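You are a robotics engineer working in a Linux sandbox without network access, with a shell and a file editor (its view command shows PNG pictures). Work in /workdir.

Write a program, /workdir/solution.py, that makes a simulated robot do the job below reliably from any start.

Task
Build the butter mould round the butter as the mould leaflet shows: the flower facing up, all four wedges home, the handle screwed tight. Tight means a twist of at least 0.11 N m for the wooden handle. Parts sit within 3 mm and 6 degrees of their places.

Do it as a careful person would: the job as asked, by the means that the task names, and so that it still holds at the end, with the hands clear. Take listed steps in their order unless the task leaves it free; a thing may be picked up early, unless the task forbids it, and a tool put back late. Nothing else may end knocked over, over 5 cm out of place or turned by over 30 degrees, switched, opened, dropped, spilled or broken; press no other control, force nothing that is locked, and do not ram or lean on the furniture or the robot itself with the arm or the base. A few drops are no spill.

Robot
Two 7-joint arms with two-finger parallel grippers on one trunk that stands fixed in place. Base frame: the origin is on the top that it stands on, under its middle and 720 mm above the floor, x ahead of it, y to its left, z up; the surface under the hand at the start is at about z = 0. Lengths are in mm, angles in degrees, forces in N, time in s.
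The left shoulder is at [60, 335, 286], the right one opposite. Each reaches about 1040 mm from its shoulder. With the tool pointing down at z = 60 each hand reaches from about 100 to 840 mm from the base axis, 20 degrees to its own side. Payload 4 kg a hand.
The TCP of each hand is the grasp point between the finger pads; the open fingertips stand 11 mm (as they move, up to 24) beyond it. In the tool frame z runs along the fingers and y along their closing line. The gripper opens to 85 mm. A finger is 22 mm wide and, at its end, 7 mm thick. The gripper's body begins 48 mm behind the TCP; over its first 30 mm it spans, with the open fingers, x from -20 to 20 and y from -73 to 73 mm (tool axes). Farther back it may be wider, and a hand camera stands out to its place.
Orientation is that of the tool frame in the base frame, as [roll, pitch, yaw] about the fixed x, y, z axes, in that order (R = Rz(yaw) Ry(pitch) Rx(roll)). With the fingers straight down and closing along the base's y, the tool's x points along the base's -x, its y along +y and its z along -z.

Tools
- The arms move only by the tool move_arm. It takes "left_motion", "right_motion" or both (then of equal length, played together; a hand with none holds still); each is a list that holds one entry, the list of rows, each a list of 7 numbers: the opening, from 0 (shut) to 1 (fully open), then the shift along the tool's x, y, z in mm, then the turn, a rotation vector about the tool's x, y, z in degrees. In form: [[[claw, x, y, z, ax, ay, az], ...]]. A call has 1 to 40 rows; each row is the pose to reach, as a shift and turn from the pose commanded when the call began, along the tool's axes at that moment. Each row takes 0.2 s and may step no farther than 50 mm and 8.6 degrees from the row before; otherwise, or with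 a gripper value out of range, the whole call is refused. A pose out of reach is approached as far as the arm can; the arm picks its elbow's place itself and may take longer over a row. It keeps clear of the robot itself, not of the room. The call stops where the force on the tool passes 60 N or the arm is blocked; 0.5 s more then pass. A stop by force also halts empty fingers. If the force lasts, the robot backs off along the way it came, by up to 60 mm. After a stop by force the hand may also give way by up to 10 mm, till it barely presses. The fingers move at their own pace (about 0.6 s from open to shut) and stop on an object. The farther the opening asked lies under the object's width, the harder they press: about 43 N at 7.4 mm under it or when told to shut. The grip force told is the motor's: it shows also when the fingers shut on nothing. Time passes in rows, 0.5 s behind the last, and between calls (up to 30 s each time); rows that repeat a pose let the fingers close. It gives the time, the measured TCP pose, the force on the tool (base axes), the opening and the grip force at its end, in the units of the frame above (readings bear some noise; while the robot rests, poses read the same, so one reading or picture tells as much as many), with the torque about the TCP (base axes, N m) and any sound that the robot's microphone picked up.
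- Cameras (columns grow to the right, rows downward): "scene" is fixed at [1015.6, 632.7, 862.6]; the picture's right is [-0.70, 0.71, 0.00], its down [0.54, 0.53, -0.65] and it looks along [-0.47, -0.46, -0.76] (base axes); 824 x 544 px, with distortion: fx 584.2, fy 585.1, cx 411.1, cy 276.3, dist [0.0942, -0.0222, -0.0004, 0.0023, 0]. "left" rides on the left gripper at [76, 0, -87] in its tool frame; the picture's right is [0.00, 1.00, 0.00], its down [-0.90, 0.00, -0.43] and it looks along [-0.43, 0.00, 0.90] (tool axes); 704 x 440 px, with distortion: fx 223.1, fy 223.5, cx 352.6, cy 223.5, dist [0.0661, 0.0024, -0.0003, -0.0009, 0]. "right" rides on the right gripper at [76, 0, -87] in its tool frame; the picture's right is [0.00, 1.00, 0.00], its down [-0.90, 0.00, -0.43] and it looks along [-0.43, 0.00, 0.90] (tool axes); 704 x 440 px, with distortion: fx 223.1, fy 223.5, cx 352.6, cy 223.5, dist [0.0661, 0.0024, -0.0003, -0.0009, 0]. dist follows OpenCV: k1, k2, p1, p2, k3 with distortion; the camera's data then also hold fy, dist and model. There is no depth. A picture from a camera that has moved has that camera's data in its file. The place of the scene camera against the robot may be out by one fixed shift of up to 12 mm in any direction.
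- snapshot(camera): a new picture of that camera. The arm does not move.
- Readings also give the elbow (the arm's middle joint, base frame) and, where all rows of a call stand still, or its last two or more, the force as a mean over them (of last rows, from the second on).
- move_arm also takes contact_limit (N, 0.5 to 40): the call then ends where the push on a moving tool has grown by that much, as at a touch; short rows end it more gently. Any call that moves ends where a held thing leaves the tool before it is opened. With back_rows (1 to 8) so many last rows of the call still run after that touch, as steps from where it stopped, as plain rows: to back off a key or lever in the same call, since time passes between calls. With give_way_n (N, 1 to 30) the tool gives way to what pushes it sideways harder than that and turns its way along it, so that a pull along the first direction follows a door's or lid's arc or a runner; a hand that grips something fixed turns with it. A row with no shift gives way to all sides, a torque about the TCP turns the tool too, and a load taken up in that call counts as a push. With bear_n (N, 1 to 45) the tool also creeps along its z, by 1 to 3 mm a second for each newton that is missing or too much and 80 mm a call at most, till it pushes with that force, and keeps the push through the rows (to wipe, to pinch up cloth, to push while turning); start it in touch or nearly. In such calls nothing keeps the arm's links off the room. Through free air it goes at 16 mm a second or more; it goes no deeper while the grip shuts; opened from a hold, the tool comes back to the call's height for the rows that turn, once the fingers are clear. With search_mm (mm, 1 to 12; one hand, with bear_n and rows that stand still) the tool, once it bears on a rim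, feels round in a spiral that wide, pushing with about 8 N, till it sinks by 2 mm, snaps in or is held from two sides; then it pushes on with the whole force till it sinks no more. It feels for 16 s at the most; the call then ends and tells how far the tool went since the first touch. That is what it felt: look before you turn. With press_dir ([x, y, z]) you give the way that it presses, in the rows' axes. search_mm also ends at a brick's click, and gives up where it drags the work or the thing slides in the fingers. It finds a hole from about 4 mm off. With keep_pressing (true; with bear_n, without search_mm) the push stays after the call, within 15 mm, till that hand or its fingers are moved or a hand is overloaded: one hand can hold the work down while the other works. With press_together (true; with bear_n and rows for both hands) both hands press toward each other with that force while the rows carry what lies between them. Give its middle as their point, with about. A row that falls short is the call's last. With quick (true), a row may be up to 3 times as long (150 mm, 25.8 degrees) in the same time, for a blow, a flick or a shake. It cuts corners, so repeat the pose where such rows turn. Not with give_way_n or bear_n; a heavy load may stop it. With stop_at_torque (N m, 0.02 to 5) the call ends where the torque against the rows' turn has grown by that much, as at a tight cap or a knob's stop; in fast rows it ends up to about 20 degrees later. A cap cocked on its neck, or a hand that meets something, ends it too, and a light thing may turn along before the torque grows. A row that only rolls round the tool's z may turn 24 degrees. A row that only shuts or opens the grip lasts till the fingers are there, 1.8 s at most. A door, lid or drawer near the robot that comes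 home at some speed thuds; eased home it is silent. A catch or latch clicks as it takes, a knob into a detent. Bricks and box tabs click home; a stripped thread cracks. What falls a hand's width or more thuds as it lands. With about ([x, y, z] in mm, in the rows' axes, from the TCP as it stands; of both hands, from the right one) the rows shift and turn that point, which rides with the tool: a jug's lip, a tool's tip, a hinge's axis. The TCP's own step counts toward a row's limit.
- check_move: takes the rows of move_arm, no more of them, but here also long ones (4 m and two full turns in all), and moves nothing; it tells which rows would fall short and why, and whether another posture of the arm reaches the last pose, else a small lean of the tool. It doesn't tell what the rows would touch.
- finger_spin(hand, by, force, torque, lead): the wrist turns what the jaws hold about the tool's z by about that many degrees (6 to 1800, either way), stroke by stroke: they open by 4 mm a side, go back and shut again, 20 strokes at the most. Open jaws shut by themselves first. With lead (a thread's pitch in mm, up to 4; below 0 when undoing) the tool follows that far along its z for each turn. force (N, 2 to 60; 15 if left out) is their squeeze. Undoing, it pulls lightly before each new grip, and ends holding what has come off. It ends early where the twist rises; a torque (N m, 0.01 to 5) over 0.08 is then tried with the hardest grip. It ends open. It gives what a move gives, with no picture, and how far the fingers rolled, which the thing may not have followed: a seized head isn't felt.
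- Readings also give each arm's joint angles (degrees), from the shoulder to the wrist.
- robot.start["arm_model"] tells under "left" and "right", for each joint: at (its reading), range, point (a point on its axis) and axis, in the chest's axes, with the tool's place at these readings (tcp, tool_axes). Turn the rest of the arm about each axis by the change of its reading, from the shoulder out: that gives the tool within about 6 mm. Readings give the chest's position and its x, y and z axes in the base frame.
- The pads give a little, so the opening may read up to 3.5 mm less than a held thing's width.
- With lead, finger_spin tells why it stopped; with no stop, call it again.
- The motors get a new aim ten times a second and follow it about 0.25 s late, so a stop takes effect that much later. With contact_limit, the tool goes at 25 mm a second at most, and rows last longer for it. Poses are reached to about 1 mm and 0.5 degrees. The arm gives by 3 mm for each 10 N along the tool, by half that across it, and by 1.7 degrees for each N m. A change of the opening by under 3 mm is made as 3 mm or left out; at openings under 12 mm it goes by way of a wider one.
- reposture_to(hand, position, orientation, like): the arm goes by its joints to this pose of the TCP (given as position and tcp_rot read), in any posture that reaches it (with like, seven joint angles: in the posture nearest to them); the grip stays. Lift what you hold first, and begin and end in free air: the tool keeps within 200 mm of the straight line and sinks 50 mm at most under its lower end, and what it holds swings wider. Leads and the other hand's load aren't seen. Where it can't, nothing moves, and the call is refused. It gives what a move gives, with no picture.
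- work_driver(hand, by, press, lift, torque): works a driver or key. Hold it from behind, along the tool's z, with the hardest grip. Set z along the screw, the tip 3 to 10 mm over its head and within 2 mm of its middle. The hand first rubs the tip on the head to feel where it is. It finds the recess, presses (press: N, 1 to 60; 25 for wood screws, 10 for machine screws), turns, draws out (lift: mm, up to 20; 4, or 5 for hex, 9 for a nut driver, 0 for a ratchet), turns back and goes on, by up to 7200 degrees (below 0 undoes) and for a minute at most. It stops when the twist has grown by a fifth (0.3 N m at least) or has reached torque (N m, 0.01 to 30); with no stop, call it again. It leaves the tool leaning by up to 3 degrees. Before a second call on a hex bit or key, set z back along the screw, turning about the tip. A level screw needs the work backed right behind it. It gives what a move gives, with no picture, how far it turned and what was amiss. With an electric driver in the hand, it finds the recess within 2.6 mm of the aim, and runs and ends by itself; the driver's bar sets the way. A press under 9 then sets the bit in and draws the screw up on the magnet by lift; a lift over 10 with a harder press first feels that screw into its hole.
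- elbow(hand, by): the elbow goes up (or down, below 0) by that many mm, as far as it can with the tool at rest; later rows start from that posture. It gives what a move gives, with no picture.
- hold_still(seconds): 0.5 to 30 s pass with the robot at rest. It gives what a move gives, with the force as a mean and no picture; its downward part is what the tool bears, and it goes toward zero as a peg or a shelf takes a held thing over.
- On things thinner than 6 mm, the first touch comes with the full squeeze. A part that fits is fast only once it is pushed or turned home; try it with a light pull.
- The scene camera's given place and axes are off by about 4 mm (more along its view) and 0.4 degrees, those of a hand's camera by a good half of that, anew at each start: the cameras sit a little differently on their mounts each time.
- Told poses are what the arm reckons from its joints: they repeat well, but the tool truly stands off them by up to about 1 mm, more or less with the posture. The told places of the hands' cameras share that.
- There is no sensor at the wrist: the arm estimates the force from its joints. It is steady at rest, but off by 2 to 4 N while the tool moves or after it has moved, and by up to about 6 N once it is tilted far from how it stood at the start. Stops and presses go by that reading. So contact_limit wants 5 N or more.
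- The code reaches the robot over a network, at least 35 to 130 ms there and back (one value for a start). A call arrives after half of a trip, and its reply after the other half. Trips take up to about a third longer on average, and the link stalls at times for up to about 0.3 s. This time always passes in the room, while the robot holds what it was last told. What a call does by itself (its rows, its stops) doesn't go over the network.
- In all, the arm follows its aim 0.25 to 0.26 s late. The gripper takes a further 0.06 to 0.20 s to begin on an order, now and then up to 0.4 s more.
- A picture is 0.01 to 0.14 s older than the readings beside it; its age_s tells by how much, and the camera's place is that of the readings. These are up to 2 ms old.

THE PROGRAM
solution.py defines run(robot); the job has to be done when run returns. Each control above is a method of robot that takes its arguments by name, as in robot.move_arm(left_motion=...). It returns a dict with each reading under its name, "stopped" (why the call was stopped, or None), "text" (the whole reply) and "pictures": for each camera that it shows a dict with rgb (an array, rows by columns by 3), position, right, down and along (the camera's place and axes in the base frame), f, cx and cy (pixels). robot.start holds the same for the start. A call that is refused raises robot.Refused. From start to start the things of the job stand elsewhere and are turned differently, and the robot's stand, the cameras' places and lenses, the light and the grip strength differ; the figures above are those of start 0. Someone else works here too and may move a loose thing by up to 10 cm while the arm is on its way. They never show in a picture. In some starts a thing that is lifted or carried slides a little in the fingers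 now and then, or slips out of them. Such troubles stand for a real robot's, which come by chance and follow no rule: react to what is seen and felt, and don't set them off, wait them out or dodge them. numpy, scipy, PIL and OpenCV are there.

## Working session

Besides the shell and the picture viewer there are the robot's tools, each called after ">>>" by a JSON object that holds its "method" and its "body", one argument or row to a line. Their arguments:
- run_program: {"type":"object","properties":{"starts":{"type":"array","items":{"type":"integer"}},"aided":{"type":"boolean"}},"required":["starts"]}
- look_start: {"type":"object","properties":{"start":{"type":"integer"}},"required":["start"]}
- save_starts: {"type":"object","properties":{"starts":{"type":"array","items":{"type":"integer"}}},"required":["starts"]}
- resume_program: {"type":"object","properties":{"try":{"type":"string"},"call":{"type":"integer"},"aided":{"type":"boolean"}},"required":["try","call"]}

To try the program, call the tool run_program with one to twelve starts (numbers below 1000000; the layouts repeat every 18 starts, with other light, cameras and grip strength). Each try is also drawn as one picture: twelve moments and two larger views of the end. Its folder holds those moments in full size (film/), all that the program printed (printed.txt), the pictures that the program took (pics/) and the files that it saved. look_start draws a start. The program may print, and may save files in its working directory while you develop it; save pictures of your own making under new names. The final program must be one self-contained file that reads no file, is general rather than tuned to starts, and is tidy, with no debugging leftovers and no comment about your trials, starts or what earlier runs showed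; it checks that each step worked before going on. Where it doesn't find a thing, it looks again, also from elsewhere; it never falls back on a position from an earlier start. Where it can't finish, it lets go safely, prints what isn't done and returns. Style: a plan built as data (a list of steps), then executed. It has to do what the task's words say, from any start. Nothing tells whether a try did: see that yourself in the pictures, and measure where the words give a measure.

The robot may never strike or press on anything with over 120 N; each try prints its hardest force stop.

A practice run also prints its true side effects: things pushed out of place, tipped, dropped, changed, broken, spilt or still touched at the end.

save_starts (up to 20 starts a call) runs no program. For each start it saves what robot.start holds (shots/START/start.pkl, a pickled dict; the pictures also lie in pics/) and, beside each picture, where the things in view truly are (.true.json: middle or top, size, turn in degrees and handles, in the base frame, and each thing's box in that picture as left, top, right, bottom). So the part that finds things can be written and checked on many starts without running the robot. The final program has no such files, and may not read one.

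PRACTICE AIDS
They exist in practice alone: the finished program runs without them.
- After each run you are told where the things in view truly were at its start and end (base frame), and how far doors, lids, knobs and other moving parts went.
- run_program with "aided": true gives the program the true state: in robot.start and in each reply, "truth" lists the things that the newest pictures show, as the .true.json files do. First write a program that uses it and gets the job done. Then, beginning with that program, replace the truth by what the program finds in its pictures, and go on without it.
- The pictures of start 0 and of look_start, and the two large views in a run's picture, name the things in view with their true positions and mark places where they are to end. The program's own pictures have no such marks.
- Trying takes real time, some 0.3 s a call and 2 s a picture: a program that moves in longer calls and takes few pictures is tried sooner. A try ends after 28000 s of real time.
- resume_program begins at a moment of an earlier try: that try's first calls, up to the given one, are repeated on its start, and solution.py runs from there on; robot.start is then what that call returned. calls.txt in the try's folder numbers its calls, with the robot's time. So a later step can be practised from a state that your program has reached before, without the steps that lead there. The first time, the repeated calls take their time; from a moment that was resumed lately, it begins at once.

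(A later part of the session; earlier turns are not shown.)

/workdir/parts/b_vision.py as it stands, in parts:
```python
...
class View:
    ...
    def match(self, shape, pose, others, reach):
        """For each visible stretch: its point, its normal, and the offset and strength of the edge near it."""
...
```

```bash
cd /workdir; python3 - <<'E'
import glob,re,collections,numpy as np
D=collections.defaultdict(list)
for f in glob.glob('runs/03[6-9]*/log.txt')+glob.glob('runs/04*/log.txt'):
    for l in open(f):
        if l.startswith('=== step'): k=l.split('(')[0].split()[-1]
        m=re.match(r'  (down|touched|slid|home): \[([^\]]*)\]',l)
        if m: v=list(map(float,m[2].split())); D[k,m[1]].append(v[2] if m[1] in('down','touched') else abs(v[1]))
for k,v in sorted(D.items()): print(k,len(v),np.percentile(v,[0,10,50,90]).round(1),np.sort(v)[-8:].round(1))
E
awk '/step 8 near left/{c++} c==1' runs/047_start37/log.txt | head -60 | grep -v "look$" | sed -E 's/j7=[^ ]* [^]]*\]//' | cut -c1-190 | tail -n +5 | grep -v "base: base"
```

```text
('butter', 'down') 25 [-1.9 -1.5 -1.  -0.7] [-0.9 -0.9 -0.8 -0.8 -0.8 -0.7 -0.6  1.7]
('end', 'down') 55 [-0.1  0.3  0.7  1.1] [ 1.   1.   1.1  1.2  1.2  1.6  1.8 10.2]
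('handle', 'down') 22 [5.  5.3 5.6 5.8] [5.7 5.7 5.7 5.7 5.8 5.8 5.9 6. ]
('lid', 'down') 24 [-0.5 -0.4  0.   0.3] [ 0.1  0.2  0.2  0.2  0.3  0.4  7.  10.7]
('plate', 'down') 22 [0.2 0.2 0.5 0.8] [0.6 0.6 0.6 0.8 0.8 0.8 0.9 0.9]
('side', 'home') 48 [0.  0.1 0.4 0.9] [0.8 0.9 0.9 1.  1.  1.1 1.1 1.5]
('side', 'slid') 52 [19.1 19.6 20.1 20.8] [20.6 20.6 20.8 21.3 35.8 36.9 37.  37.3]
('side', 'touched') 52 [-2.3 -1.4 -0.7  0.2] [0.1 0.2 0.3 0.4 0.7 1.  1.5 2. ]
('wedge', 'down') 106 [-1.7 -1.2 -0.6  1. ] [20.  20.  20.2 20.2 20.3 20.5 20.5 21. ]
  inspect: wedge[614.3  488.35  11.95  -0.    -0.01   3.06] terr=0.8 q=0.67 l=69 n=65 [614.22 488.65  11.43   0.02   0.01   0.52]  fit#89
#214 t=368.1 move 2  p=[613.8 488.7 126.7] r=[-180.0 0.0 0.6] F=[-0.8 -1.0 0.1] w=33.1 g=0.0  
#215 t=370.7 move 10 {'contact_limit': 8} p=[614.0 488.8 87.9] r=[-180.0 0.1 0.6] F=[-0.7 0.2 -0.3] w=32.7 g=0.0  
#216 t=371.9 move 1  p=[614.2 488.9 88.2] r=[-180.0 0.0 0.6] F=[-0.6 0.3 0.0] w=16.0 g=22.8  
#217 t=373.3 move 4  p=[613.9 488.8 102.5] r=[-180.0 0.0 0.6] F=[-0.2 -0.3 -0.6] w=16.0 g=23.1  
#218 t=378.4 move 22  p=[449.8 260.9 178.7] r=[-179.9 -0.1 0.1] F=[-1.6 0.2 1.8] w=16.0 g=23.2  
  held: wedge[ 449.96  261.03  101.93   -0.1     0.09 -179.9 ] terr=1.1 q=0.69 l=69 n=43 [ 449.59  261.29  101.88   -0.13   -0.02 -179.84] 0.71 [-0.94 -0.22  1.29 -0.04 -0.15 -0.73]  fit#90
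  base:host: end[500.49 139.72  24.55  -0.11   0.25   0.17] terr=0.4 q=0.72 l=72 n=100 [500.6  139.84  24.54  -0.14   0.18  -0.  ] [ 0.11  0.12 -0.   -0.03 -0.06 -0.17]  fit#92
  base:host: end[500.56 260.71  24.1    0.01   0.08   0.02] terr=0.9 q=0.73 l=73 n=57 [500.62 260.71  24.12   0.01   0.06   0.03] [ 0.07 -0.    0.02 -0.   -0.02  0.01]  fit#93
#220 t=380.9 move 7 {'contact_limit': 8} p=[450.7 260.3 154.4] r=[-179.9 0.0 0.1] F=[-1.5 0.2 1.6] w=16.0 g=22.5  
  held: wedge[ 450.35  260.69   77.58   -0.13   -0.12 -179.84] terr=1.0 q=0.70 l=70 n=37 [ 450.16  260.66   77.41   -0.1    -0.24 -179.84] 0.71 [-0.52 -0.02  0.73 -0.09 -0.6  -0.15]  fit#94
  base:host: end[500.52 139.78  24.69  -0.16   0.17  -0.01] terr=0.4 q=0.76 l=76 n=97 [500.53 139.79  24.68  -0.2    0.18   0.  ] [ 0.01  0.01 -0.   -0.04  0.    0.01]  fit#96
  base:host: end[500.55 260.65  24.23  -0.01   0.05   0.02] terr=0.8 q=0.69 l=69 n=50 [500.59 260.61  24.25  -0.     0.03   0.05] [ 0.04 -0.05  0.02  0.01 -0.02  0.03]  fit#97
#222 t=384.4 move 20 {'contact_limit': 6} p=[450.9 260.2 141.6] r=[-179.9 -0.1 0.1] F=[-0.8 0.0 1.4] w=16.0 g=22.9  stopped in row 12 (left hand): the force on the tool changed by as much as
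  down: [-0.26 -0.05 20.   -0.15 -0.05  0.03] 
#223 t=386.1 move 6  p=[450.3 260.4 159.6] r=[-179.9 -0.1 0.1] F=[-0.5 1.1 0.0] w=16.0 g=23.1  
#224 t=387.8 move 5  p=[450.1 260.4 179.6] r=[179.7 -0.4 0.1] F=[-1.0 -0.2 0.0] w=16.0 g=22.2  
  held: wedge[ 450.1   260.22  102.61    0.3     0.16 -179.85] terr=1.2 q=0.75 l=75 n=42 [ 449.69  260.07  102.8     0.34    0.14 -179.83] 0.75 [-1.25  0.12  0.97 -0.11  0.31 -0.55]  fit#98
  base:host: end[500.33 139.6   24.66  -0.21   0.18  -0.03] terr=0.6 q=0.76 l=76 n=99 [500.37 139.6   24.65  -0.25   0.14  -0.06] [ 0.03 -0.   -0.01 -0.04 -0.04 -0.02]  fit#100
  base:host: end[500.47 260.42  24.21  -0.01   0.04   0.01] terr=0.7 q=0.74 l=74 n=57 [500.47 260.44  24.23  -0.01   0.02  -0.04] [-0.    0.02  0.02 -0.   -0.01 -0.05]  fit#101
#226 t=390.3 move 7 {'contact_limit': 8} p=[450.2 260.2 155.0] r=[179.8 -0.3 0.1] F=[-0.6 -0.2 0.4] w=16.0 g=23.0  
  held: wedge[ 449.65  260.01   78.2     0.24    0.04 -179.83] terr=1.7 q=0.67 l=67 n=37 [ 449.7   260.18   78.16    0.2     0.06 -179.78] 0.67 [-0.19 -0.15  0.88  0.14 -0.19  1.32]  fit#102
  base:host: end[500.76 139.62  24.77  -0.27   0.14  -0.05] terr=0.4 q=0.77 l=77 n=97 [500.76 139.62  24.77  -0.31   0.11  -0.08] [ 0.    0.01 -0.   -0.04 -0.02 -0.03]  fit#104
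  base:host: end[500.85 260.46  24.31  -0.03   0.02  -0.03] terr=0.5 q=0.72 l=72 n=52 [500.89 260.38  24.33  -0.02   0.01  -0.03] [ 0.05 -0.08  0.02  0.   -0.01 -0.  ]  fit#105
#228 t=393.7 move 20 {'contact_limit': 6} p=[450.7 260.3 141.3] r=[179.8 -0.4 0.1] F=[0.0 0.2 0.3] w=16.0 g=23.3  stopped in row 12 (left hand): the force on the tool changed by as much as w
  down: [-0.59 -0.35 19.8   0.13  0.25  0.13] 
#229 t=395.5 move 6  p=[450.5 258.8 159.9] r=[-179.9 0.0 -0.4] F=[-0.5 0.3 -0.2] w=16.0 g=22.4  
#230 t=397.1 move 5  p=[451.1 260.0 179.8] r=[-179.9 0.0 -0.4] F=[-0.7 0.4 0.0] w=16.0 g=23.0  
  held: wedge[450.21 260.39 102.96  -0.1   -0.24 179.72] terr=1.7 q=0.68 l=68 n=52 [450.35 260.55 102.72  -0.09  -0.23 179.71] 0.69 [-0.64 -0.31  1.34 -0.15  0.36  0.28]  fit#106
  base:host: end[500.62 140.04  24.54  -0.32   0.14  -0.04] terr=0.4 q=0.77 l=77 n=100 [500.55 140.02  24.52  -0.35   0.13  -0.01] [-0.07 -0.01 -0.01 -0.03 -0.01  0.03]  fit#108
  base:host: end[500.68 260.79  24.08  -0.04   0.03   0.  ] terr=1.0 q=0.76 l=76 n=55 [500.71 260.81  24.09  -0.03   0.03  -0.06] [ 0.03  0.02  0.01  0.   -0.   -0.06]  fit#109
#232 t=399.6 move 7 {'contact_limit': 8} p=[451.1 259.9 155.8] r=[-179.9 0.0 0.1] F=[-1.5 -0.1 0.3] w=16.0 g=22.7  
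  held: wedge[ 450.34  260.45   78.72   -0.09   -0.23 -179.79] terr=1.6 q=0.66 l=66 n=47 [ 450.16  260.31   78.67   -0.07   -0.31 -179.84] 0.67 [-0.49  0.07  0.72 -0.01 -0.33  0.91]  fit#110
  base:host: end[500.5  139.77  24.72  -0.36   0.13  -0.05] terr=0.5 q=0.80 l=80 n=97 [500.56 139.69  24.74  -0.39   0.12  -0.03] [ 0.07 -0.08  0.02 -0.03 -0.    0.02]  fit#112
  base:host: end[500.74 260.56  24.26  -0.05   0.03  -0.09] terr=0.7 q=0.74 l=74 n=51 [500.8  260.57  24.28  -0.04   0.02  -0.09] [ 0.06  0.01  0.02  0.   -0.01 -0.  ]  fit#113
#234 t=402.9 move 20 {'contact_limit': 6} p=[451.0 260.2 141.5] r=[-179.9 0.1 0.1] F=[-1.9 -0.1 1.4] w=16.0 g=23.0  stopped in row 11 (left hand): the force on the tool changed by as much as
  down: [ 1.04  0.32 19.77 -0.16 -0.3   0.07] 
#235 t=404.7 move 6  p=[452.1 261.1 160.2] r=[179.8 -0.2 0.0] F=[-2.7 0.5 0.8] w=16.0 g=22.8  
#236 t=405.5 move 1  p=[452.0 261.1 160.1] r=[179.8 -0.2 0.0] F=[-2.6 0.4 0.8] w=16.0 g=22.9  
  SETBACK the near left wedge does not go into its place (resume at call 236) cpu 60
#237 t=406.5 move 2  p=[452.0 261.1 160.0] r=[179.8 -0.2 0.0] F=[-2.6 0.4 0.7] w=16.0 g=22.5  
#238 t=410.8 move 18  p=[616.1 489.7 188.8] r=[179.8 -0.5 29.6] F=[-0.7 -0.6 1.0] w=16.0 g=22.8  
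```

```bash
cd /workdir && wc -l parts/*.py && cat parts/f_work.py
```

```text
  233 parts/a_geometry.py
  297 parts/b_vision.py
  163 parts/c_arm.py
  333 parts/d_bench.py
  184 parts/e_grips.py
  527 parts/f_work.py
   41 parts/g_plan.py
 1778 total


# ---------------------------------------------------------------- handling the parts

FAST, STEADY, SLOW, CREEP = 38.0, 22.0, 5.0, 1.5       # mm a row

# Places of the hand to look from: x, y, z and heading over the table, or round a spot.
SURVEY = [(480, 580, 230, 90), (500, 380, 230, 90), (510, 170, 230, 90), (510, -30, 220, 90),
          (510, -60, 200, 0), (560, 200, 220, 0), (580, 480, 220, 0), (400, 560, 230, 0)]
ROUND_THE_BASE = [(0, 0, 200, 0), (0, 0, 135, 90), (0, 0, 135, 0), (0, 0, 135, -90)]
ROUND_A_SPOT = [(20, 60, 170, 90), (-30, 60, 170, 0), (30, -40, 170, 0), (-30, -50, 170, -90)]
SHIFTS = [(0, 0), (45, 50), (-40, -45), (-35, 50), (45, -45)]
NUDGES = [(0, 0), (0.8, 0.4), (-0.5, -0.4)]
SOFT_SQUEEZE = 1.45         # the farthest under the butter's width that the fingers are asked to shut
LEAST_CHANGE = 2.25         # of the opening, that is still made (as 3 mm)
TWIST, PITCH, STROKE = 0.16, 2, 155     # for the handle: N m, mm a turn and degrees at a time
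MOST_SURVEYS, MOST_SETBACKS = 7, 24


class Worker:
    def __init__(self, robot, plan):
        self.hand, self.bench, self.plan = Hand(robot), Bench(), plan
        self.base = next(thing for thing in self.bench.lost if thing.kind == "base")
        self.held = self.grip = self.taken_from = None      # grip is the held thing's pose in the tool's frame
        self.surveys = self.setbacks = self.fruitless = 0

    # ---- getting about

    def clearance(self, tool, opening, floor=0.0):
        solids = [(gripper_shape(round(opening)), tool)] + ([(self.held.shape, tool @ self.grip)] if self.held else [])
        return min(min(self.bench.clearance(shape, pose, self.held), carry(pose, shape.corners)[:, 2].min() - floor)
                   for shape, pose in solids)

    def go(self, *legs, touch=None):
        """Moves the hand and what it holds; with touch it ends at a push of so many N. Returns whether it got there."""
        hand, thing, width = self.hand, self.held, self.hand.width
        arrived = hand.move(*legs, **({"contact_limit": touch} if touch else {}))
        if thing:
            thing.pose = hand.pose @ self.grip
            if hand.width < width - 3 or not hand.holds_something():
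                raise Setback(f"the {thing.kind} has slipped", thing)
        if hand.stopped and not (touch or "left the tool" in hand.stopped):
            raise Setback(f"the arm was {hand.stopped}", thing)
        return arrived

    def bring(self, *legs, touch=None):
        """Like go, with poses of the held thing."""
        return self.go(*((pose @ inv(self.grip), stride) for pose, stride in legs), touch=touch)

    def travel(self, goal):
        """Goes up, across and down to the goal by the lowest way that is clear; the hand turns while it hangs plumb."""
        hand = self.hand
        for _ in range(3):
            start, opening = hand.aim, max(hand.width, hand.opening)
            floor = 30 * (norm(start[:2, 3] - goal[:2, 3]) > 90)
            for height in np.arange(min(start[2, 3], goal[2, 3]), 420, 8):
                across = [raised(pose, max(0, height - pose[2, 3])) for pose in (start, goal)]
                if abs(wrist_angle(start) - wrist_angle(goal)) > 15:
                    across[1:1] = map(plumb, list(across))
                poses = [across[0], *(pose for ends in itertools.pairwise(across) for pose in between(*ends, 25))]
                if all(self.clearance(pose, opening, floor) > 14 for pose in poses[::-1]):
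                    break
            stops = [pose for pose, after in itertools.pairwise([*across, goal])
                     if min(norm(change_between(pose, other)) for other in (start, after)) > 3] + [goal]
            if self.go(*((pose, STEADY if self.held else FAST) for pose in stops)):
                return

    def look_from(self, pose):
        if self.hand.is_contorted():
            self.hand.straighten()
        while self.clearance(pose, self.hand.opening) < 15:
            pose = raised(pose, 8)
        self.travel(pose)
        self.hand.raise_elbow()
        return self.hand.look()

    def look_round(self, places, x=0.0, y=0.0):
        return [self.look_from(frame(x, y) @ downward(*place)) for place in places]

    # ---- finding things

    def survey(self):
        """Looks over the whole table for what is missing, each time from other places and more thoroughly."""
        hand, bench = self.hand, self.bench
        hand.opening = FULL_OPENING
        if not self.surveys:
            hand.make_ready()
        views = self.look_round(SURVEY, *SHIFTS[self.surveys % len(SHIFTS)])
        self.surveys += 1
        if bench.table_colour is None:
            views += self.calibrate(views)
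        bench.take_stock(views)
        if self.surveys > 1:
            self.search(views, WORK_AREA, 1 + (self.surveys > 4))

    def calibrate(self, views):
        """Finds the base, and from close views of it how the camera sits on the hand; returns one of those views."""
        hand, shape = self.hand, self.base.shape
        colour = np.median(np.vstack([hues(view.image[::8, ::8])[view.free[::8, ::8] > 0.9] for view in views]), 0)
        for _, pose in Map(shape, views, WORK_AREA, colour).candidates(resting(shape), np.arange(-90, 90, 2), 3):
            close = self.look_round(ROUND_THE_BASE, *pose[:2, 3])
            found, error = calibrate(pose, close)
            trace("calibrated", found, change_between(np.eye(4), error))
            if found.quality > 0.6:
                hand.camera_error, self.bench.table_colour = error, colour
                self.bench.place(self.base, found.pose)
                for view in views:
                    view.camera = told_camera(view.picture) @ error
                return close[-1:]
        raise Setback("the base has not been found")

    def search(self, views, area, depth=3):
        """Searches pictures for the things that were lost in an area; a find is believed only after a closer look."""
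        bench = self.bench
        while lost := [thing for thing in bench.lost if is_within(thing.middle, area)]:
            hints = {thing.kind: [self.seat_of(step) for step in self.open_steps() if step.kind == thing.kind] for thing in lost}
            for thing in lost:
                hints[thing.kind].append(thing.pose)
            if not any(self.believe(suspect, views) for suspect in bench.suspects(views, area, hints, depth)):
                self.fruitless += depth > 1
                return
            self.fruitless = 0

    def believe(self, suspect, views):
        """Looks closely at a suspect, and takes it, as it is or turned over, for a lost thing if the new views bear it out."""
        bench, height = self.bench, carry(suspect.pose, suspect.shape.corners)[:, 2].max() + 55
        place = np.clip(suspect.middle[:2], *np.transpose(HANDY_AREA))
        close = [self.look_from(downward(*place, height, heading) @ frame(-25, heading / 5)) for heading in (-90, 0, 90)]
        views += close
        fits = [max((bench.refit(Thing(suspect.kind, raised(suspect.pose, lift)), close, (2, 2, 2, 0, 0, 0))
                     for lift in range(-12, 13, 4)), key=lambda found: found.quality)]
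        trace("suspect", suspect, fits[0], close)
        if suspect.kind in ALIKE_TURNED_OVER:
            over = frame(*suspect.shape.middle, roll=180) @ frame(*-suspect.shape.middle)
            fits.append(bench.refit(Thing(suspect.kind, fits[0].pose @ over), close))
            trace("over", fits[-1])
        count, least = len(bench.lost), max(0.44, 0.55 - 0.02 * self.fruitless)
        bench.admit([(suspect.kind, found) for found in fits if found.quality > least])
        return len(bench.lost) < count

    def look_again(self, spot, doubtful=None):
        """Looks round a spot, checks what stands there and searches it for what has gone."""
        bench, area = self.bench, around(spot, 140)
        self.hand.opening = FULL_OPENING
        place = np.clip(spot[:2], *np.transpose(HANDY_AREA)) + 0.4 * np.array(SHIFTS[self.setbacks % len(SHIFTS)])
        views = self.look_round(ROUND_A_SPOT, *place)
        bench.lose(doubtful)
        self.search(views, area, 1)
        bench.review(views, area)
        self.search(views, area)

    # ---- picking up and putting down

    def fetch(self, thing, step, aside=False):
        """Picks a part up to fit it, or only sets it aside; one that lies fallen is first set upright in the open."""
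        for _ in range(8):
            plan = thing.misses < 2 and self.approach(thing, step, aside)
            if not plan:
                self.draw_out(thing)
                continue
            (grip, place, is_seat), self.taken_from = plan, thing.pose
            thing.misses, thing.seated = thing.misses + 1, None
            self.grasp(thing, grip)
            thing.misses = 0
            self.lift()
            if is_seat:
                self.grip = self.grip @ inv(place) @ self.seat_of(step)
                return
            self.set_down(place)
            if aside:
                return
        raise Setback(f"the {thing.kind} could not be set upright", thing)

    def clear_the_way(self, thing, step):
        """Sets aside what has fallen onto a part or onto its seat."""
        seat, grip = self.seat_of(step), USUAL_GRIPS[thing.kind][0]
        solids = [(thing.shape, raised(seat, height)) for height in (2, 30)] + [(gripper_shape(round(grip.width)), seat @ grip.tool)]
        for _ in range(4):
            if other := self.bench.in_the_way(thing, solids):
                self.fetch(other, step, aside=True)

    def approach(self, thing, step, aside):
        """Plans a grip and brings the fingers before the thing, looking at it from two places."""
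        for _ in range(3):
            plan = GripPlanner(self.bench, thing, self.seat_of(step)).plan(aside)
            if not plan:
                return None
            grip = plan[0]
            tool, self.hand.opening = thing.pose @ grip.tool, grip.opening
            back = frame(z=carry(inv(grip.tool), thing.shape.corners)[:, 2].min() - fingertip(grip.width) - 20)
            beside = downward(*thing.middle[:2], (tool @ back)[2, 3] + 25, heading_of(tool)) @ frame(-55, 35)
            views = [self.look_from(beside), self.look_from(tool @ back)]
            found = self.bench.refit(thing, views, SHOVE)
            trace("inspect", thing, found, views)
            if found.quality + found.latest < 0.95:
                raise Setback(f"the {thing.kind} is not where it was", thing)
            self.bench.place(thing, found.pose)
            if norm(change_between(tool, thing.pose @ grip.tool) / [4, 4, 4, 8, 8, 8]) < 1:
                break
        self.go((thing.pose @ grip.tool @ back, STEADY))
        return plan

    def draw_out(self, thing):
        """Presses the shut fingers lightly on a thing that they cannot take, and slides it to where it lies freer."""
        hand, thing.misses = self.hand, 0
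        start, end = GripPlanner(self.bench, thing).drag()
        hand.opening = 0
        self.travel(raised(start, 30))
        if thing.kind == "butter":
            self.go((raised(start, 5), SLOW), (raised(start, -1.2), 1), touch=5)
        elif not self.go((raised(start, 5), SLOW), (raised(start, -4), 1), touch=6):
            self.go((raised(hand.aim, -3), 1))
        self.go((raised(end, hand.aim[2, 3] - end[2, 3]), 4), touch=14)
        thing.pose = frame(*(hand.pose - start)[:2, 3]) @ thing.pose
        self.go((raised(hand.aim, 30), 15))
        self.look_again(thing.middle, thing)
        if thing in self.bench.lost:
            raise Setback(f"the {thing.kind} is not where it was")

    def grasp(self, thing, grip):
        """Goes in along the fingers and shuts them."""
        hand, tool, width = self.hand, thing.pose @ grip.tool, grip.width
        self.go((tool, SLOW), touch=8)
        if norm(change_between(tool, hand.pose)) > 4.5:
            raise Setback(f"the fingers did not get to the {thing.kind}", thing)
        if thing.kind == "butter":
            width = self.shut_softly(width)
        else:
            hand.set_opening(0)
        if not (hand.holds_something() and -4 < hand.width - width < 2):
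            raise Setback(f"the fingers missed the {thing.kind}", thing)
        self.held = thing
        self.grip = inv(tool @ from_change(change_between(tool, hand.pose) * [1, 0, 1, 0, 1, 0])) @ thing.pose

    def shut_softly(self, width):
        """Squares the butter between the fingers; then they make their least step from just off its faces,
        anew till they hold with about 2 N. Returns the width that they have met."""
        hand = self.hand
        hand.set_opening(width + 0.3)
        for attempt in range(14):
            hand.set_opening(width + 5 + 0.37 * attempt % 1)
            hand.set_opening(width + 0.8 - 0.1 * (attempt % 3))
            hand.set_opening(max(hand.width - LEAST_CHANGE, width - SOFT_SQUEEZE))
            squeeze = hand.felt_squeeze()
            trace("soft", hand.width, squeeze)
            if squeeze > 1.9 - 0.05 * attempt:
                break
            if hand.width < width - 0.9:
                width -= 0.1 if squeeze > 0.6 else 0.8
        return width

    def lift(self):
        """Raises the held thing; one that has fallen under something is first drawn out sideways."""
        start, opening = self.hand.aim, self.hand.width
        least = min(self.clearance(start, opening), 0) - 2

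        def is_open(free):
            return all(self.clearance(pose, opening) > least for pose in between(start, free, 6) + between(free, raised(free, 48), 8))

        if self.held.posture != self.held.habit.posture and not is_open(start):
            ways = (frame(*shift) @ start for reach in (15, 30, 50) for shift in ring(reach, 2, 8))
            self.go((next(filter(is_open, ways), start), SLOW))
        self.go((raised(self.hand.aim, 14), 8))

    def set_down(self, pose, hover=42):
        """Lowers the held thing till it rests; if something is in the way, it goes back where it came from."""
        thing = self.held
        for pose in (pose, self.taken_from):
            self.travel(raised(pose, hover) @ inv(self.grip))
            self.see_held(self.hand.look())
            depth = 30 * (thing.kind == "wedge" and pose[2, 2] > 0.9)       # of a hole in the rail
            self.bring((raised(pose, depth + 4), SLOW), (raised(pose, depth - 4), CREEP), (raised(pose, -4), 3), touch=6)
            if thing.middle[2] < carry(pose, thing.shape.middle)[2] + 6 + depth / 2:
                break
        self.let_go()
        thing.move_to(pose)

    def let_go(self, room=14, back=40):
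        hand, self.held = self.hand, None
        hand.set_opening(hand.width + room)
        self.go((hand.aim @ frame(z=-back), 15))

    def free_the_hand(self):
        """Puts down what is held, in the open or where it came from, and draws the fingers back."""
        hand, thing = self.hand, self.held
        hand.send(np.zeros((2, 6)))
        if thing and hand.holds_something() and self.taken_from is not None:
            rest = min((resting(thing.shape, *thing.posture) @ turn for turn in (np.eye(4), HALF_TURN)),
                       key=lambda rest: norm(rest[2, :3] - thing.pose[2, :3]))
            places = itertools.islice(self.bench.free_places(thing, rest), 12)
            self.set_down(min(places, key=lambda place: strain(place @ inv(self.grip)), default=self.taken_from), 100)
        else:
            self.let_go(8 * (hand.squeeze > 0.7))

    # ---- looking at the work

    def see_held(self, view):
        """Updates how the held thing sits in the fingers, as it may have slid; returns whether it was made out."""
        thing, pose = self.held, view.tool @ self.grip
        pivot, others = view.tool @ frame(z=fingertip(self.hand.width) - 10), self.bench.solids(thing)
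        found = fit(thing.shape, pose, (0.5, 0.3, 0.6, 0.2, 0.3, 0.4), [view], others, pivot)
        slid = fit(thing.shape, pose, (3, 0.5, 3, 0.5, 3, 2), [view], others, pivot, (8, 0, 13, 0, 12, 0))
        trace("held", thing, found, [view], slid.quality, change_between(pivot, slid.pose @ inv(pose) @ pivot))
        found = unless_beaten(found, slid, 0.06)
        if found.quality > 0.4:
            self.grip, thing.pose = inv(view.tool) @ found.pose, found.pose
        return found.quality > 0.4

    def see_mould(self, view, kind=None):
        """Updates the place of the base with all that is fitted, and then those of the fitted parts of one kind."""
        bench, base = self.bench, self.base
        fitted = [thing for thing in bench.things if thing.seated]
        mould = base.shape.joined_by([(thing.shape, inv(base.pose) @ thing.pose) for thing in fitted])
        found = fit(mould, base.pose, (2, 2, 0.2, 0.03, 0.03, 1), [view], bench.solids(base, *fitted), scan=(12, 12, 0, 0, 0, 5))
        trace("base", base, found, [view])
        if found.quality < 0.33:
            raise Setback("the base is not where it was", base)
        bench.place(base, found.pose)
        for thing in bench.of_kind(kind):
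            if thing.seated:
                found = fit(thing.shape, thing.pose, (0.3, 0.3, 0.1, 0.1, 0.1, 0.3), [view], bench.solids(thing))
                trace("base:host", thing, found, [view], change_between(thing.pose, found.pose))
                if found.quality > 0.55:
                    thing.pose = found.pose
                elif found.quality < 0.47 and found.count > 55 and not bench.is_locked(thing):
                    raise Setback(f"the {thing.seated.name} has left its place", thing)

    def seat_of(self, step):
        """Where a part belongs; it shares the play of the ends in their slots, or that of the lid."""
        seat = self.base.pose @ step.seat
        hosts = [thing for thing in self.bench.of_kind(step.host) if thing.seated]
        weights = np.array([1 / norm(host.middle[:2] - seat[:2, 3]).clip(1) ** 4 for host in hosts])
        for host, weight in zip(hosts, weights / weights.sum()):
            seat[:2, 3] += weight * (host.pose - self.base.pose @ host.seated.seat)[:2, 3]
        return seat

    def is_near_seat(self, thing, step, limits=(3, 3, 3, 6)):
        """Whether a part is square to its seat, and within limits of it along the seat's axes and in tilt."""
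        there = inv(self.seat_of(step)) @ thing.pose
        square = thing.kind == "handle" or abs(there[0, 1]) < 0.1
        return square and (np.r_[abs(there[:3, 3]), angle_between(there[:3, 2], UP)] < limits).all()

    def line_up(self, step, far, near):
        """Brings the held part before its seat, looking from the far place and then from the near one."""
        self.travel(self.seat_of(step) @ far @ inv(self.grip))
        for _ in range(4):
            view = self.hand.look()
            if not self.see_held(view):
                raise Setback(f"the {step.name} does not sit in the fingers as it should", self.held)
            self.see_mould(view, step.host)
            goal = self.seat_of(step) @ near
            if norm(change_between(goal, self.held.pose)) < 2:
                break
            self.bring((goal, SLOW), touch=8)
        return self.seat_of(step)

    def confirm(self, thing, step):
        """Looks whether a part sits in its seat, from a second and a third place if one does not tell."""
        seat, views = self.seat_of(step), []
        heading, thing.pose = np.clip(heading_of(self.hand.aim), -100, 100), seat
        for shift in ((-45, 35), (-30, -45), (10, 10)):
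            height = carry(seat, thing.shape.corners)[:, 2].max() + 40
            views.append(self.look_from(downward(*seat[:2, 3], height, heading) @ frame(*shift)))
            self.see_mould(views[-1])
            seat, others = self.seat_of(step), self.bench.solids(thing)
            found = fit(thing.shape, seat, (2, 2, 1.5, 1, 1, 2), views, others)
            trace("confirm", thing, found, views, change_between(seat, found.pose))
            if found.quality > max(thing.habit.gone, 0.55 - 0.05 * len(views)) and self.is_near_seat(Thing(thing.kind, found.pose), step):
                thing.pose, thing.seated = fit(thing.shape, seat, (0.5, 0.5, 0.1, 0.05, 0.05, 0.5), views, others).pose, step
                return
        raise Setback(f"the {step.name} does not sit in its place", thing)

    # ---- the ways in which parts are fitted

    def sink(self, step):
        """Lowers the held part into its seat, feeling for anything in its way."""
        for nudge in NUDGES:
            seat = self.line_up(step, frame(z=step.entry + 28), frame(z=step.entry + 4)) @ frame(*nudge)
            self.bring((raised(seat, step.entry + 2), 2), (raised(seat, step.entry - 4), CREEP),
                       (raised(seat, min(step.entry - 4, 3)), np.clip(step.entry / 8, CREEP, SLOW)),
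                       (raised(seat, -1), CREEP), touch=6)
            trace("down", change_between(seat, self.held.pose))
            if self.held.pose[2, 3] - seat[2, 3] < step.play[2] - 1:
                return
            self.bring((raised(seat, step.entry + 8), SLOW))
        raise Setback(f"the {step.name} does not go into its place")

    def release(self, thing, step):
        if self.held:
            self.let_go()

    def let_settle(self, floor):
        """Lets the held part stand level on the floor that it touches, and takes it again."""
        hand, thing, width = self.hand, self.held, self.hand.width
        hand.set_opening(width + 5)
        hand.set_opening(0)
        if abs(hand.width - width) > 2:
            raise Setback(f"the {thing.kind} has slipped", thing)
        level = frame(*thing.pose[:2, 3], floor, yaw=bearing(thing.pose[:, 0]))
        found = fit(thing.shape, level, (1, 0.3, 0.02, 0.02, 0.02, 0.3), [hand.look()], self.bench.solids(thing))
        trace("settled", thing, found, change_between(level, found.pose))
        self.grip, thing.pose = inv(hand.pose) @ found.pose, found.pose

    def hang_on_tenons(self, step):
        """Stands the held side on the base and slides it onto the tenons, as far as the fingers leave room."""
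        out = np.sign(step.seat[0, 3])
        for along, up in NUDGES:
            seat = self.line_up(step, frame(y=out * 52, z=18), frame(y=out * 44, z=4))
            self.bring((seat @ frame(y=out * 44, z=-4), CREEP), touch=5)
            trace("touched", change_between(seat, self.held.pose))
            self.let_settle(seat[2, 3])
            self.bring(*((seat @ frame(along, out * distance, 0.7 + up), stride)
                         for distance, stride in ((41, CREEP), (33, CREEP), (20, 3))), touch=9)
            trace("slid", change_between(seat, self.held.pose))
            if abs(change_between(seat, self.held.pose)[1]) < 29:
                return self.let_go(7, 32)
            self.bring((seat @ frame(y=out * 46, z=0.7), SLOW))
        raise Setback(f"the {step.name} does not go onto the tenons")

    def push_home(self, side, step):
        """Takes a side by its top edge and pushes it against the ends."""
        out, seat = np.sign(step.seat[0, 3]), self.seat_of(step)
        side.pose = seat @ frame(y=(inv(seat) @ side.pose)[1, 3])
        self.hand.opening, self.taken_from = SIDE_TOP_GRIP.opening, None
        self.see_mould(self.look_from(raised(side.pose @ SIDE_TOP_GRIP.tool, 36)), step.host)
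        seat = self.seat_of(step)
        self.grasp(side, SIDE_TOP_GRIP)
        for push in (6, 9, 12):
            self.bring((seat @ frame(y=-out * 0.7, z=0.4), 2.5), touch=push)
            trace("home", change_between(seat, side.pose))
            if out * change_between(seat, side.pose)[1] < 1:
                break
        self.let_go(7, 30)

    def screw_tight(self, handle, step):
        """Turns the handle down, each stroke from the middle of the mould; at a second attempt it is loosened first."""
        hand, grip, again = self.hand, USUAL_GRIPS["handle"][0], not self.held
        middle = (self.seat_of(step) + self.base.pose @ step.seat)[:2, 3] / 2
        tool = downward(*middle, (handle.pose @ grip.tool if again else hand.pose)[2, 3], 60)
        self.held = None
        hand.set_opening(grip.width + 12)
        if again:
            self.travel(raised(tool @ frame(yaw=STROKE), 48))
            self.go((tool @ frame(yaw=STROKE), SLOW), touch=8)
            hand.spin(-STROKE, lead=-PITCH)
            hand.set_opening(grip.width + 12)
        for stroke in range(12):
            self.go((raised(tool, -PITCH * stroke * STROKE / 360), SLOW))
            hand.spin(STROKE, lead=PITCH, torque=TWIST)
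            trace("spun", hand.stopped, hand.pose)
            if "rose to the torque" in (hand.stopped or ""):
                return self.let_go(6, 45)
        raise Setback("the handle does not get tight", handle)

    def close_up(self, handle, step):
        """Pushes the sides, which the twist has spread, back against the ends with the shut fingers."""
        handle.pose, self.hand.opening = self.seat_of(step), 0
        for out in (1, -1):
            before, against = (self.base.pose @ downward(out * x, 0, 84 + fingertip(0)) for x in (62, 54.3))
            self.travel(raised(before, 25))
            self.go((before, SLOW), (against, CREEP), touch=8)
            self.go((before, SLOW), (raised(before, 25), 15))

    # ---- working through the plan

    def open_steps(self):
        return [step for step in self.plan if not any(thing.seated is step for thing in self.bench.things)]

    def part_for(self, step):
        """The loose part that is to go in next; the table is surveyed while something is missing."""
        bench = self.bench
        for _ in range(2):
            needed = {"base", step.kind} & set(bench.lost_kinds())
            if bench.lost and self.surveys < (MOST_SURVEYS if needed else 2):
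                self.survey()
        loose = [thing for thing in bench.of_kind(step.kind) if not thing.seated]
        for thing in bench.lost:
            if thing is self.base or thing.kind == step.kind and not loose:
                raise Setback(f"the {thing.kind} has not been found", thing)
        return min(loose, key=lambda thing: norm(thing.middle - self.seat_of(step)[:3, 3]))

    def perform(self, step):
        thing = self.part_for(step)
        if not self.is_near_seat(thing, step, step.play):
            self.clear_the_way(thing, step)
            self.fetch(thing, step)
            step.begin(self, step)
        for finish in step.finish:
            finish(self, thing, step)
        self.confirm(thing, step)
        if not self.open_steps():
            self.look_again(self.base.middle)
            if undone := self.open_steps():
                raise Setback(f"the {undone[0].name} has left its place")

    def recover(self, setback):
        """Frees the hand, and looks again at what a setback has put in doubt."""
        doubtful, spot = setback.thing, self.hand.pose[:3, 3]
        self.free_the_hand()
        if self.bench.things:
            self.look_again(doubtful.middle if doubtful else spot, doubtful)

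    def work(self):
        """Takes the open steps in their order; after a setback it recovers and goes on with the first that is open."""
        setback = None
        while self.open_steps() and self.setbacks < MOST_SETBACKS:
            try:
                if setback:
                    self.recover(setback)
                    setback = None
                else:
                    self.perform(self.open_steps()[0])
            except Setback as trouble:
                print(f"Setback: {trouble}.")
                setback = trouble
                self.setbacks += 1

    def withdraw(self):
        """Puts down whatever is held and takes the hand away from the work."""
        for _ in range(3):
            try:
                if self.held or self.hand.holds_something():
                    self.free_the_hand()
                return self.travel(downward(*REST))
            except Setback as setback:
                print(f"Setback: {setback}.")
        self.hand.set_opening(FULL_OPENING)
```

```bash
cd /workdir && cat parts/g_plan.py && cat t30.py && cat t25.py && cat build.sh final.sh
```

```text
# ---------------------------------------------------------------- the plan

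@dataclass(eq=False)
class Step:
    name: str
    kind: str
    seat: np.ndarray                    # in the frame of the base
    entry: float = 0                    # how far above its seat the part first meets others
    begin: object = Worker.sink
    finish: tuple = (Worker.release,)
    play: tuple = (3, 3, 3, 6)          # how far from its seat, and how tilted, the part is once begun
    host: str = "end"                   # the kind of part whose play the seat shares


PLAN = [
    Step("left end", "end", frame(0, 60, 24), 6, play=(3, 3, 2, 2.5), host=None),
    Step("right end", "end", frame(0, -60, 24), 6, play=(3, 3, 2, 2.5), host=None),
    Step("flower plate", "plate", frame(0, 0, 30, yaw=-90), 65),
    Step("butter", "butter", frame(0, 0, 46, yaw=-90), 49),
    Step("near side", "side", frame(-36, 0, 30, yaw=-90), 0, Worker.hang_on_tenons, (Worker.push_home,), (3, 38, 3, 6)),
    Step("far side", "side", frame(36, 0, 30, yaw=-90), 0, Worker.hang_on_tenons, (Worker.push_home,), (3, 38, 3, 6)),
    Step("far left wedge", "wedge", frame(50.4, 60, 44.5), 30),
    Step("far right wedge", "wedge", frame(50.4, -60, 44.5), 30),
    Step("near left wedge", "wedge", frame(-50.4, 60, 44.5, yaw=180), 30),
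    Step("near right wedge", "wedge", frame(-50.4, -60, 44.5, yaw=180), 30),
    Step("lid", "lid", frame(0, 0, 84, yaw=-90), 11),
    Step("handle", "handle", frame(0, 0, 114), 13, Worker.sink, (Worker.screw_tight, Worker.close_up), (3, 3, 10, 6), "lid"),
]


def run(robot):
    worker = Worker(robot, PLAN)
    try:
        worker.work()
    except Exception as error:
        print(f"The work was broken off: {error!r}.")
    worker.withdraw()
    left = [step.name for step in worker.open_steps()]
    print(f"Not done: {', '.join(left)}." if left else "The mould is built.")
from vis import *
import glob
for d,ns in (('047_start31',(123,124)),('047_start33',None)):
  st=pickle.load(open(sorted(glob.glob(f'runs/{d}/state*.pkl'))[0],'rb')); tc=st['colour']
  for n in ns or [int(f[-7:-4]) for f in sorted(glob.glob(f'runs/{d}/fits/*.pkl')) if (lambda r:r['kind']=='handle' and r['tag']=='suspect')(pickle.load(open(f,'rb')))][:2]:
    f=getfit(d,n); inner,outer=top_points(f['shape'],f['pose'])
    for v in f['V']:
        H=[np.median(hues(v.read(v.image,v.pixels(p)))-tc,0).round(2) for p in (inner,outer)]
        print(d,n,*H,round(float((unit(v.camera[:3,3]-inner)[:,2]**4).mean()),2),round(float(colour_match(f['shape'],f['pose'],[v],tc)),2))
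# t25.py run hunt [x y z r p y]: replay a search
from vis import *
def loadhunt(d,h):
    H=pickle.load(open(f'runs/{d}/hunts/{h}.pkl','rb')); V=[getview(d,t,c) for t,c in zip(H['views'],H['cameras'])]
    b=Bench(); un=lambda t: Thing(**dict(t, seated=None if t['seated'] is None else PLAN[t['seated']]))
    b.things=[un(t) for t in H['things']]; b.lost=[un(t) for t in H['lost']]; b.table_colour=H['colour']
    return H,V,b,sum((v.truth for v in V),[])
if __name__=='__main__':
    H,V,b,truth=loadhunt(*sys.argv[1:3]); th=b.lost[0]; print(np.round(H['area']).tolist(),th.kind,th.middle.round(),[t['centre'] for t in V[-1].truth if t['name']==NAME[th.kind]])
    if sys.argv[3:]:
        T=Thing(th.kind,frame(*map(float,sys.argv[3:9]))); r=b.refit(T,nearest_views(V,T.middle)); print('at truth',round(r.quality,2),r.count,round(colour_match(T.shape,r.pose,V,b.table_colour),2),b.has_room_for(Thing(T.kind,r.pose)))
        sheet([overlay(v,[(T.shape,r.pose)],b.solids(),(300,240)) for v in nearest_views(V,T.middle)],'v/h.png',4)
    g=b.guesses
    def spy(chart,kind,rests,*a):
        t=time.time(); R=g(chart,kind,rests,*a); print(' stage',len(rests),round(time.time()-t),sorted([(round(float(f.quality),2),round(terr(kind,f.pose,truth))) for _,f in R])[::-1][:6]); return R
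    b.guesses=spy
    for s in b.suspects(V,H['area'],{th.kind:[th.pose]},3): print('  suspect',round(terr(s.kind,s.pose,truth),1))
#!/bin/bash
# usage: build.sh '{"until":3}'
cd /workdir; echo "${1:-{\}}" > dev.json
cat parts/[a-z]_*.py dev_tail.py > solution.py; python3 -m py_compile solution.py && echo built
#!/bin/bash
cd /workdir; cat parts/[a-z]_*.py | grep -v -E '^\s*trace\(' > solution.py
python3 -m py_compile solution.py && echo final built; python3 -m pyflakes solution.py 2>&1 | head; grep -n -E "trace|open\(|DEV" solution.py | grep -v is_open; wc -l solution.py; awk 'length>130' solution.py | wc -l
```

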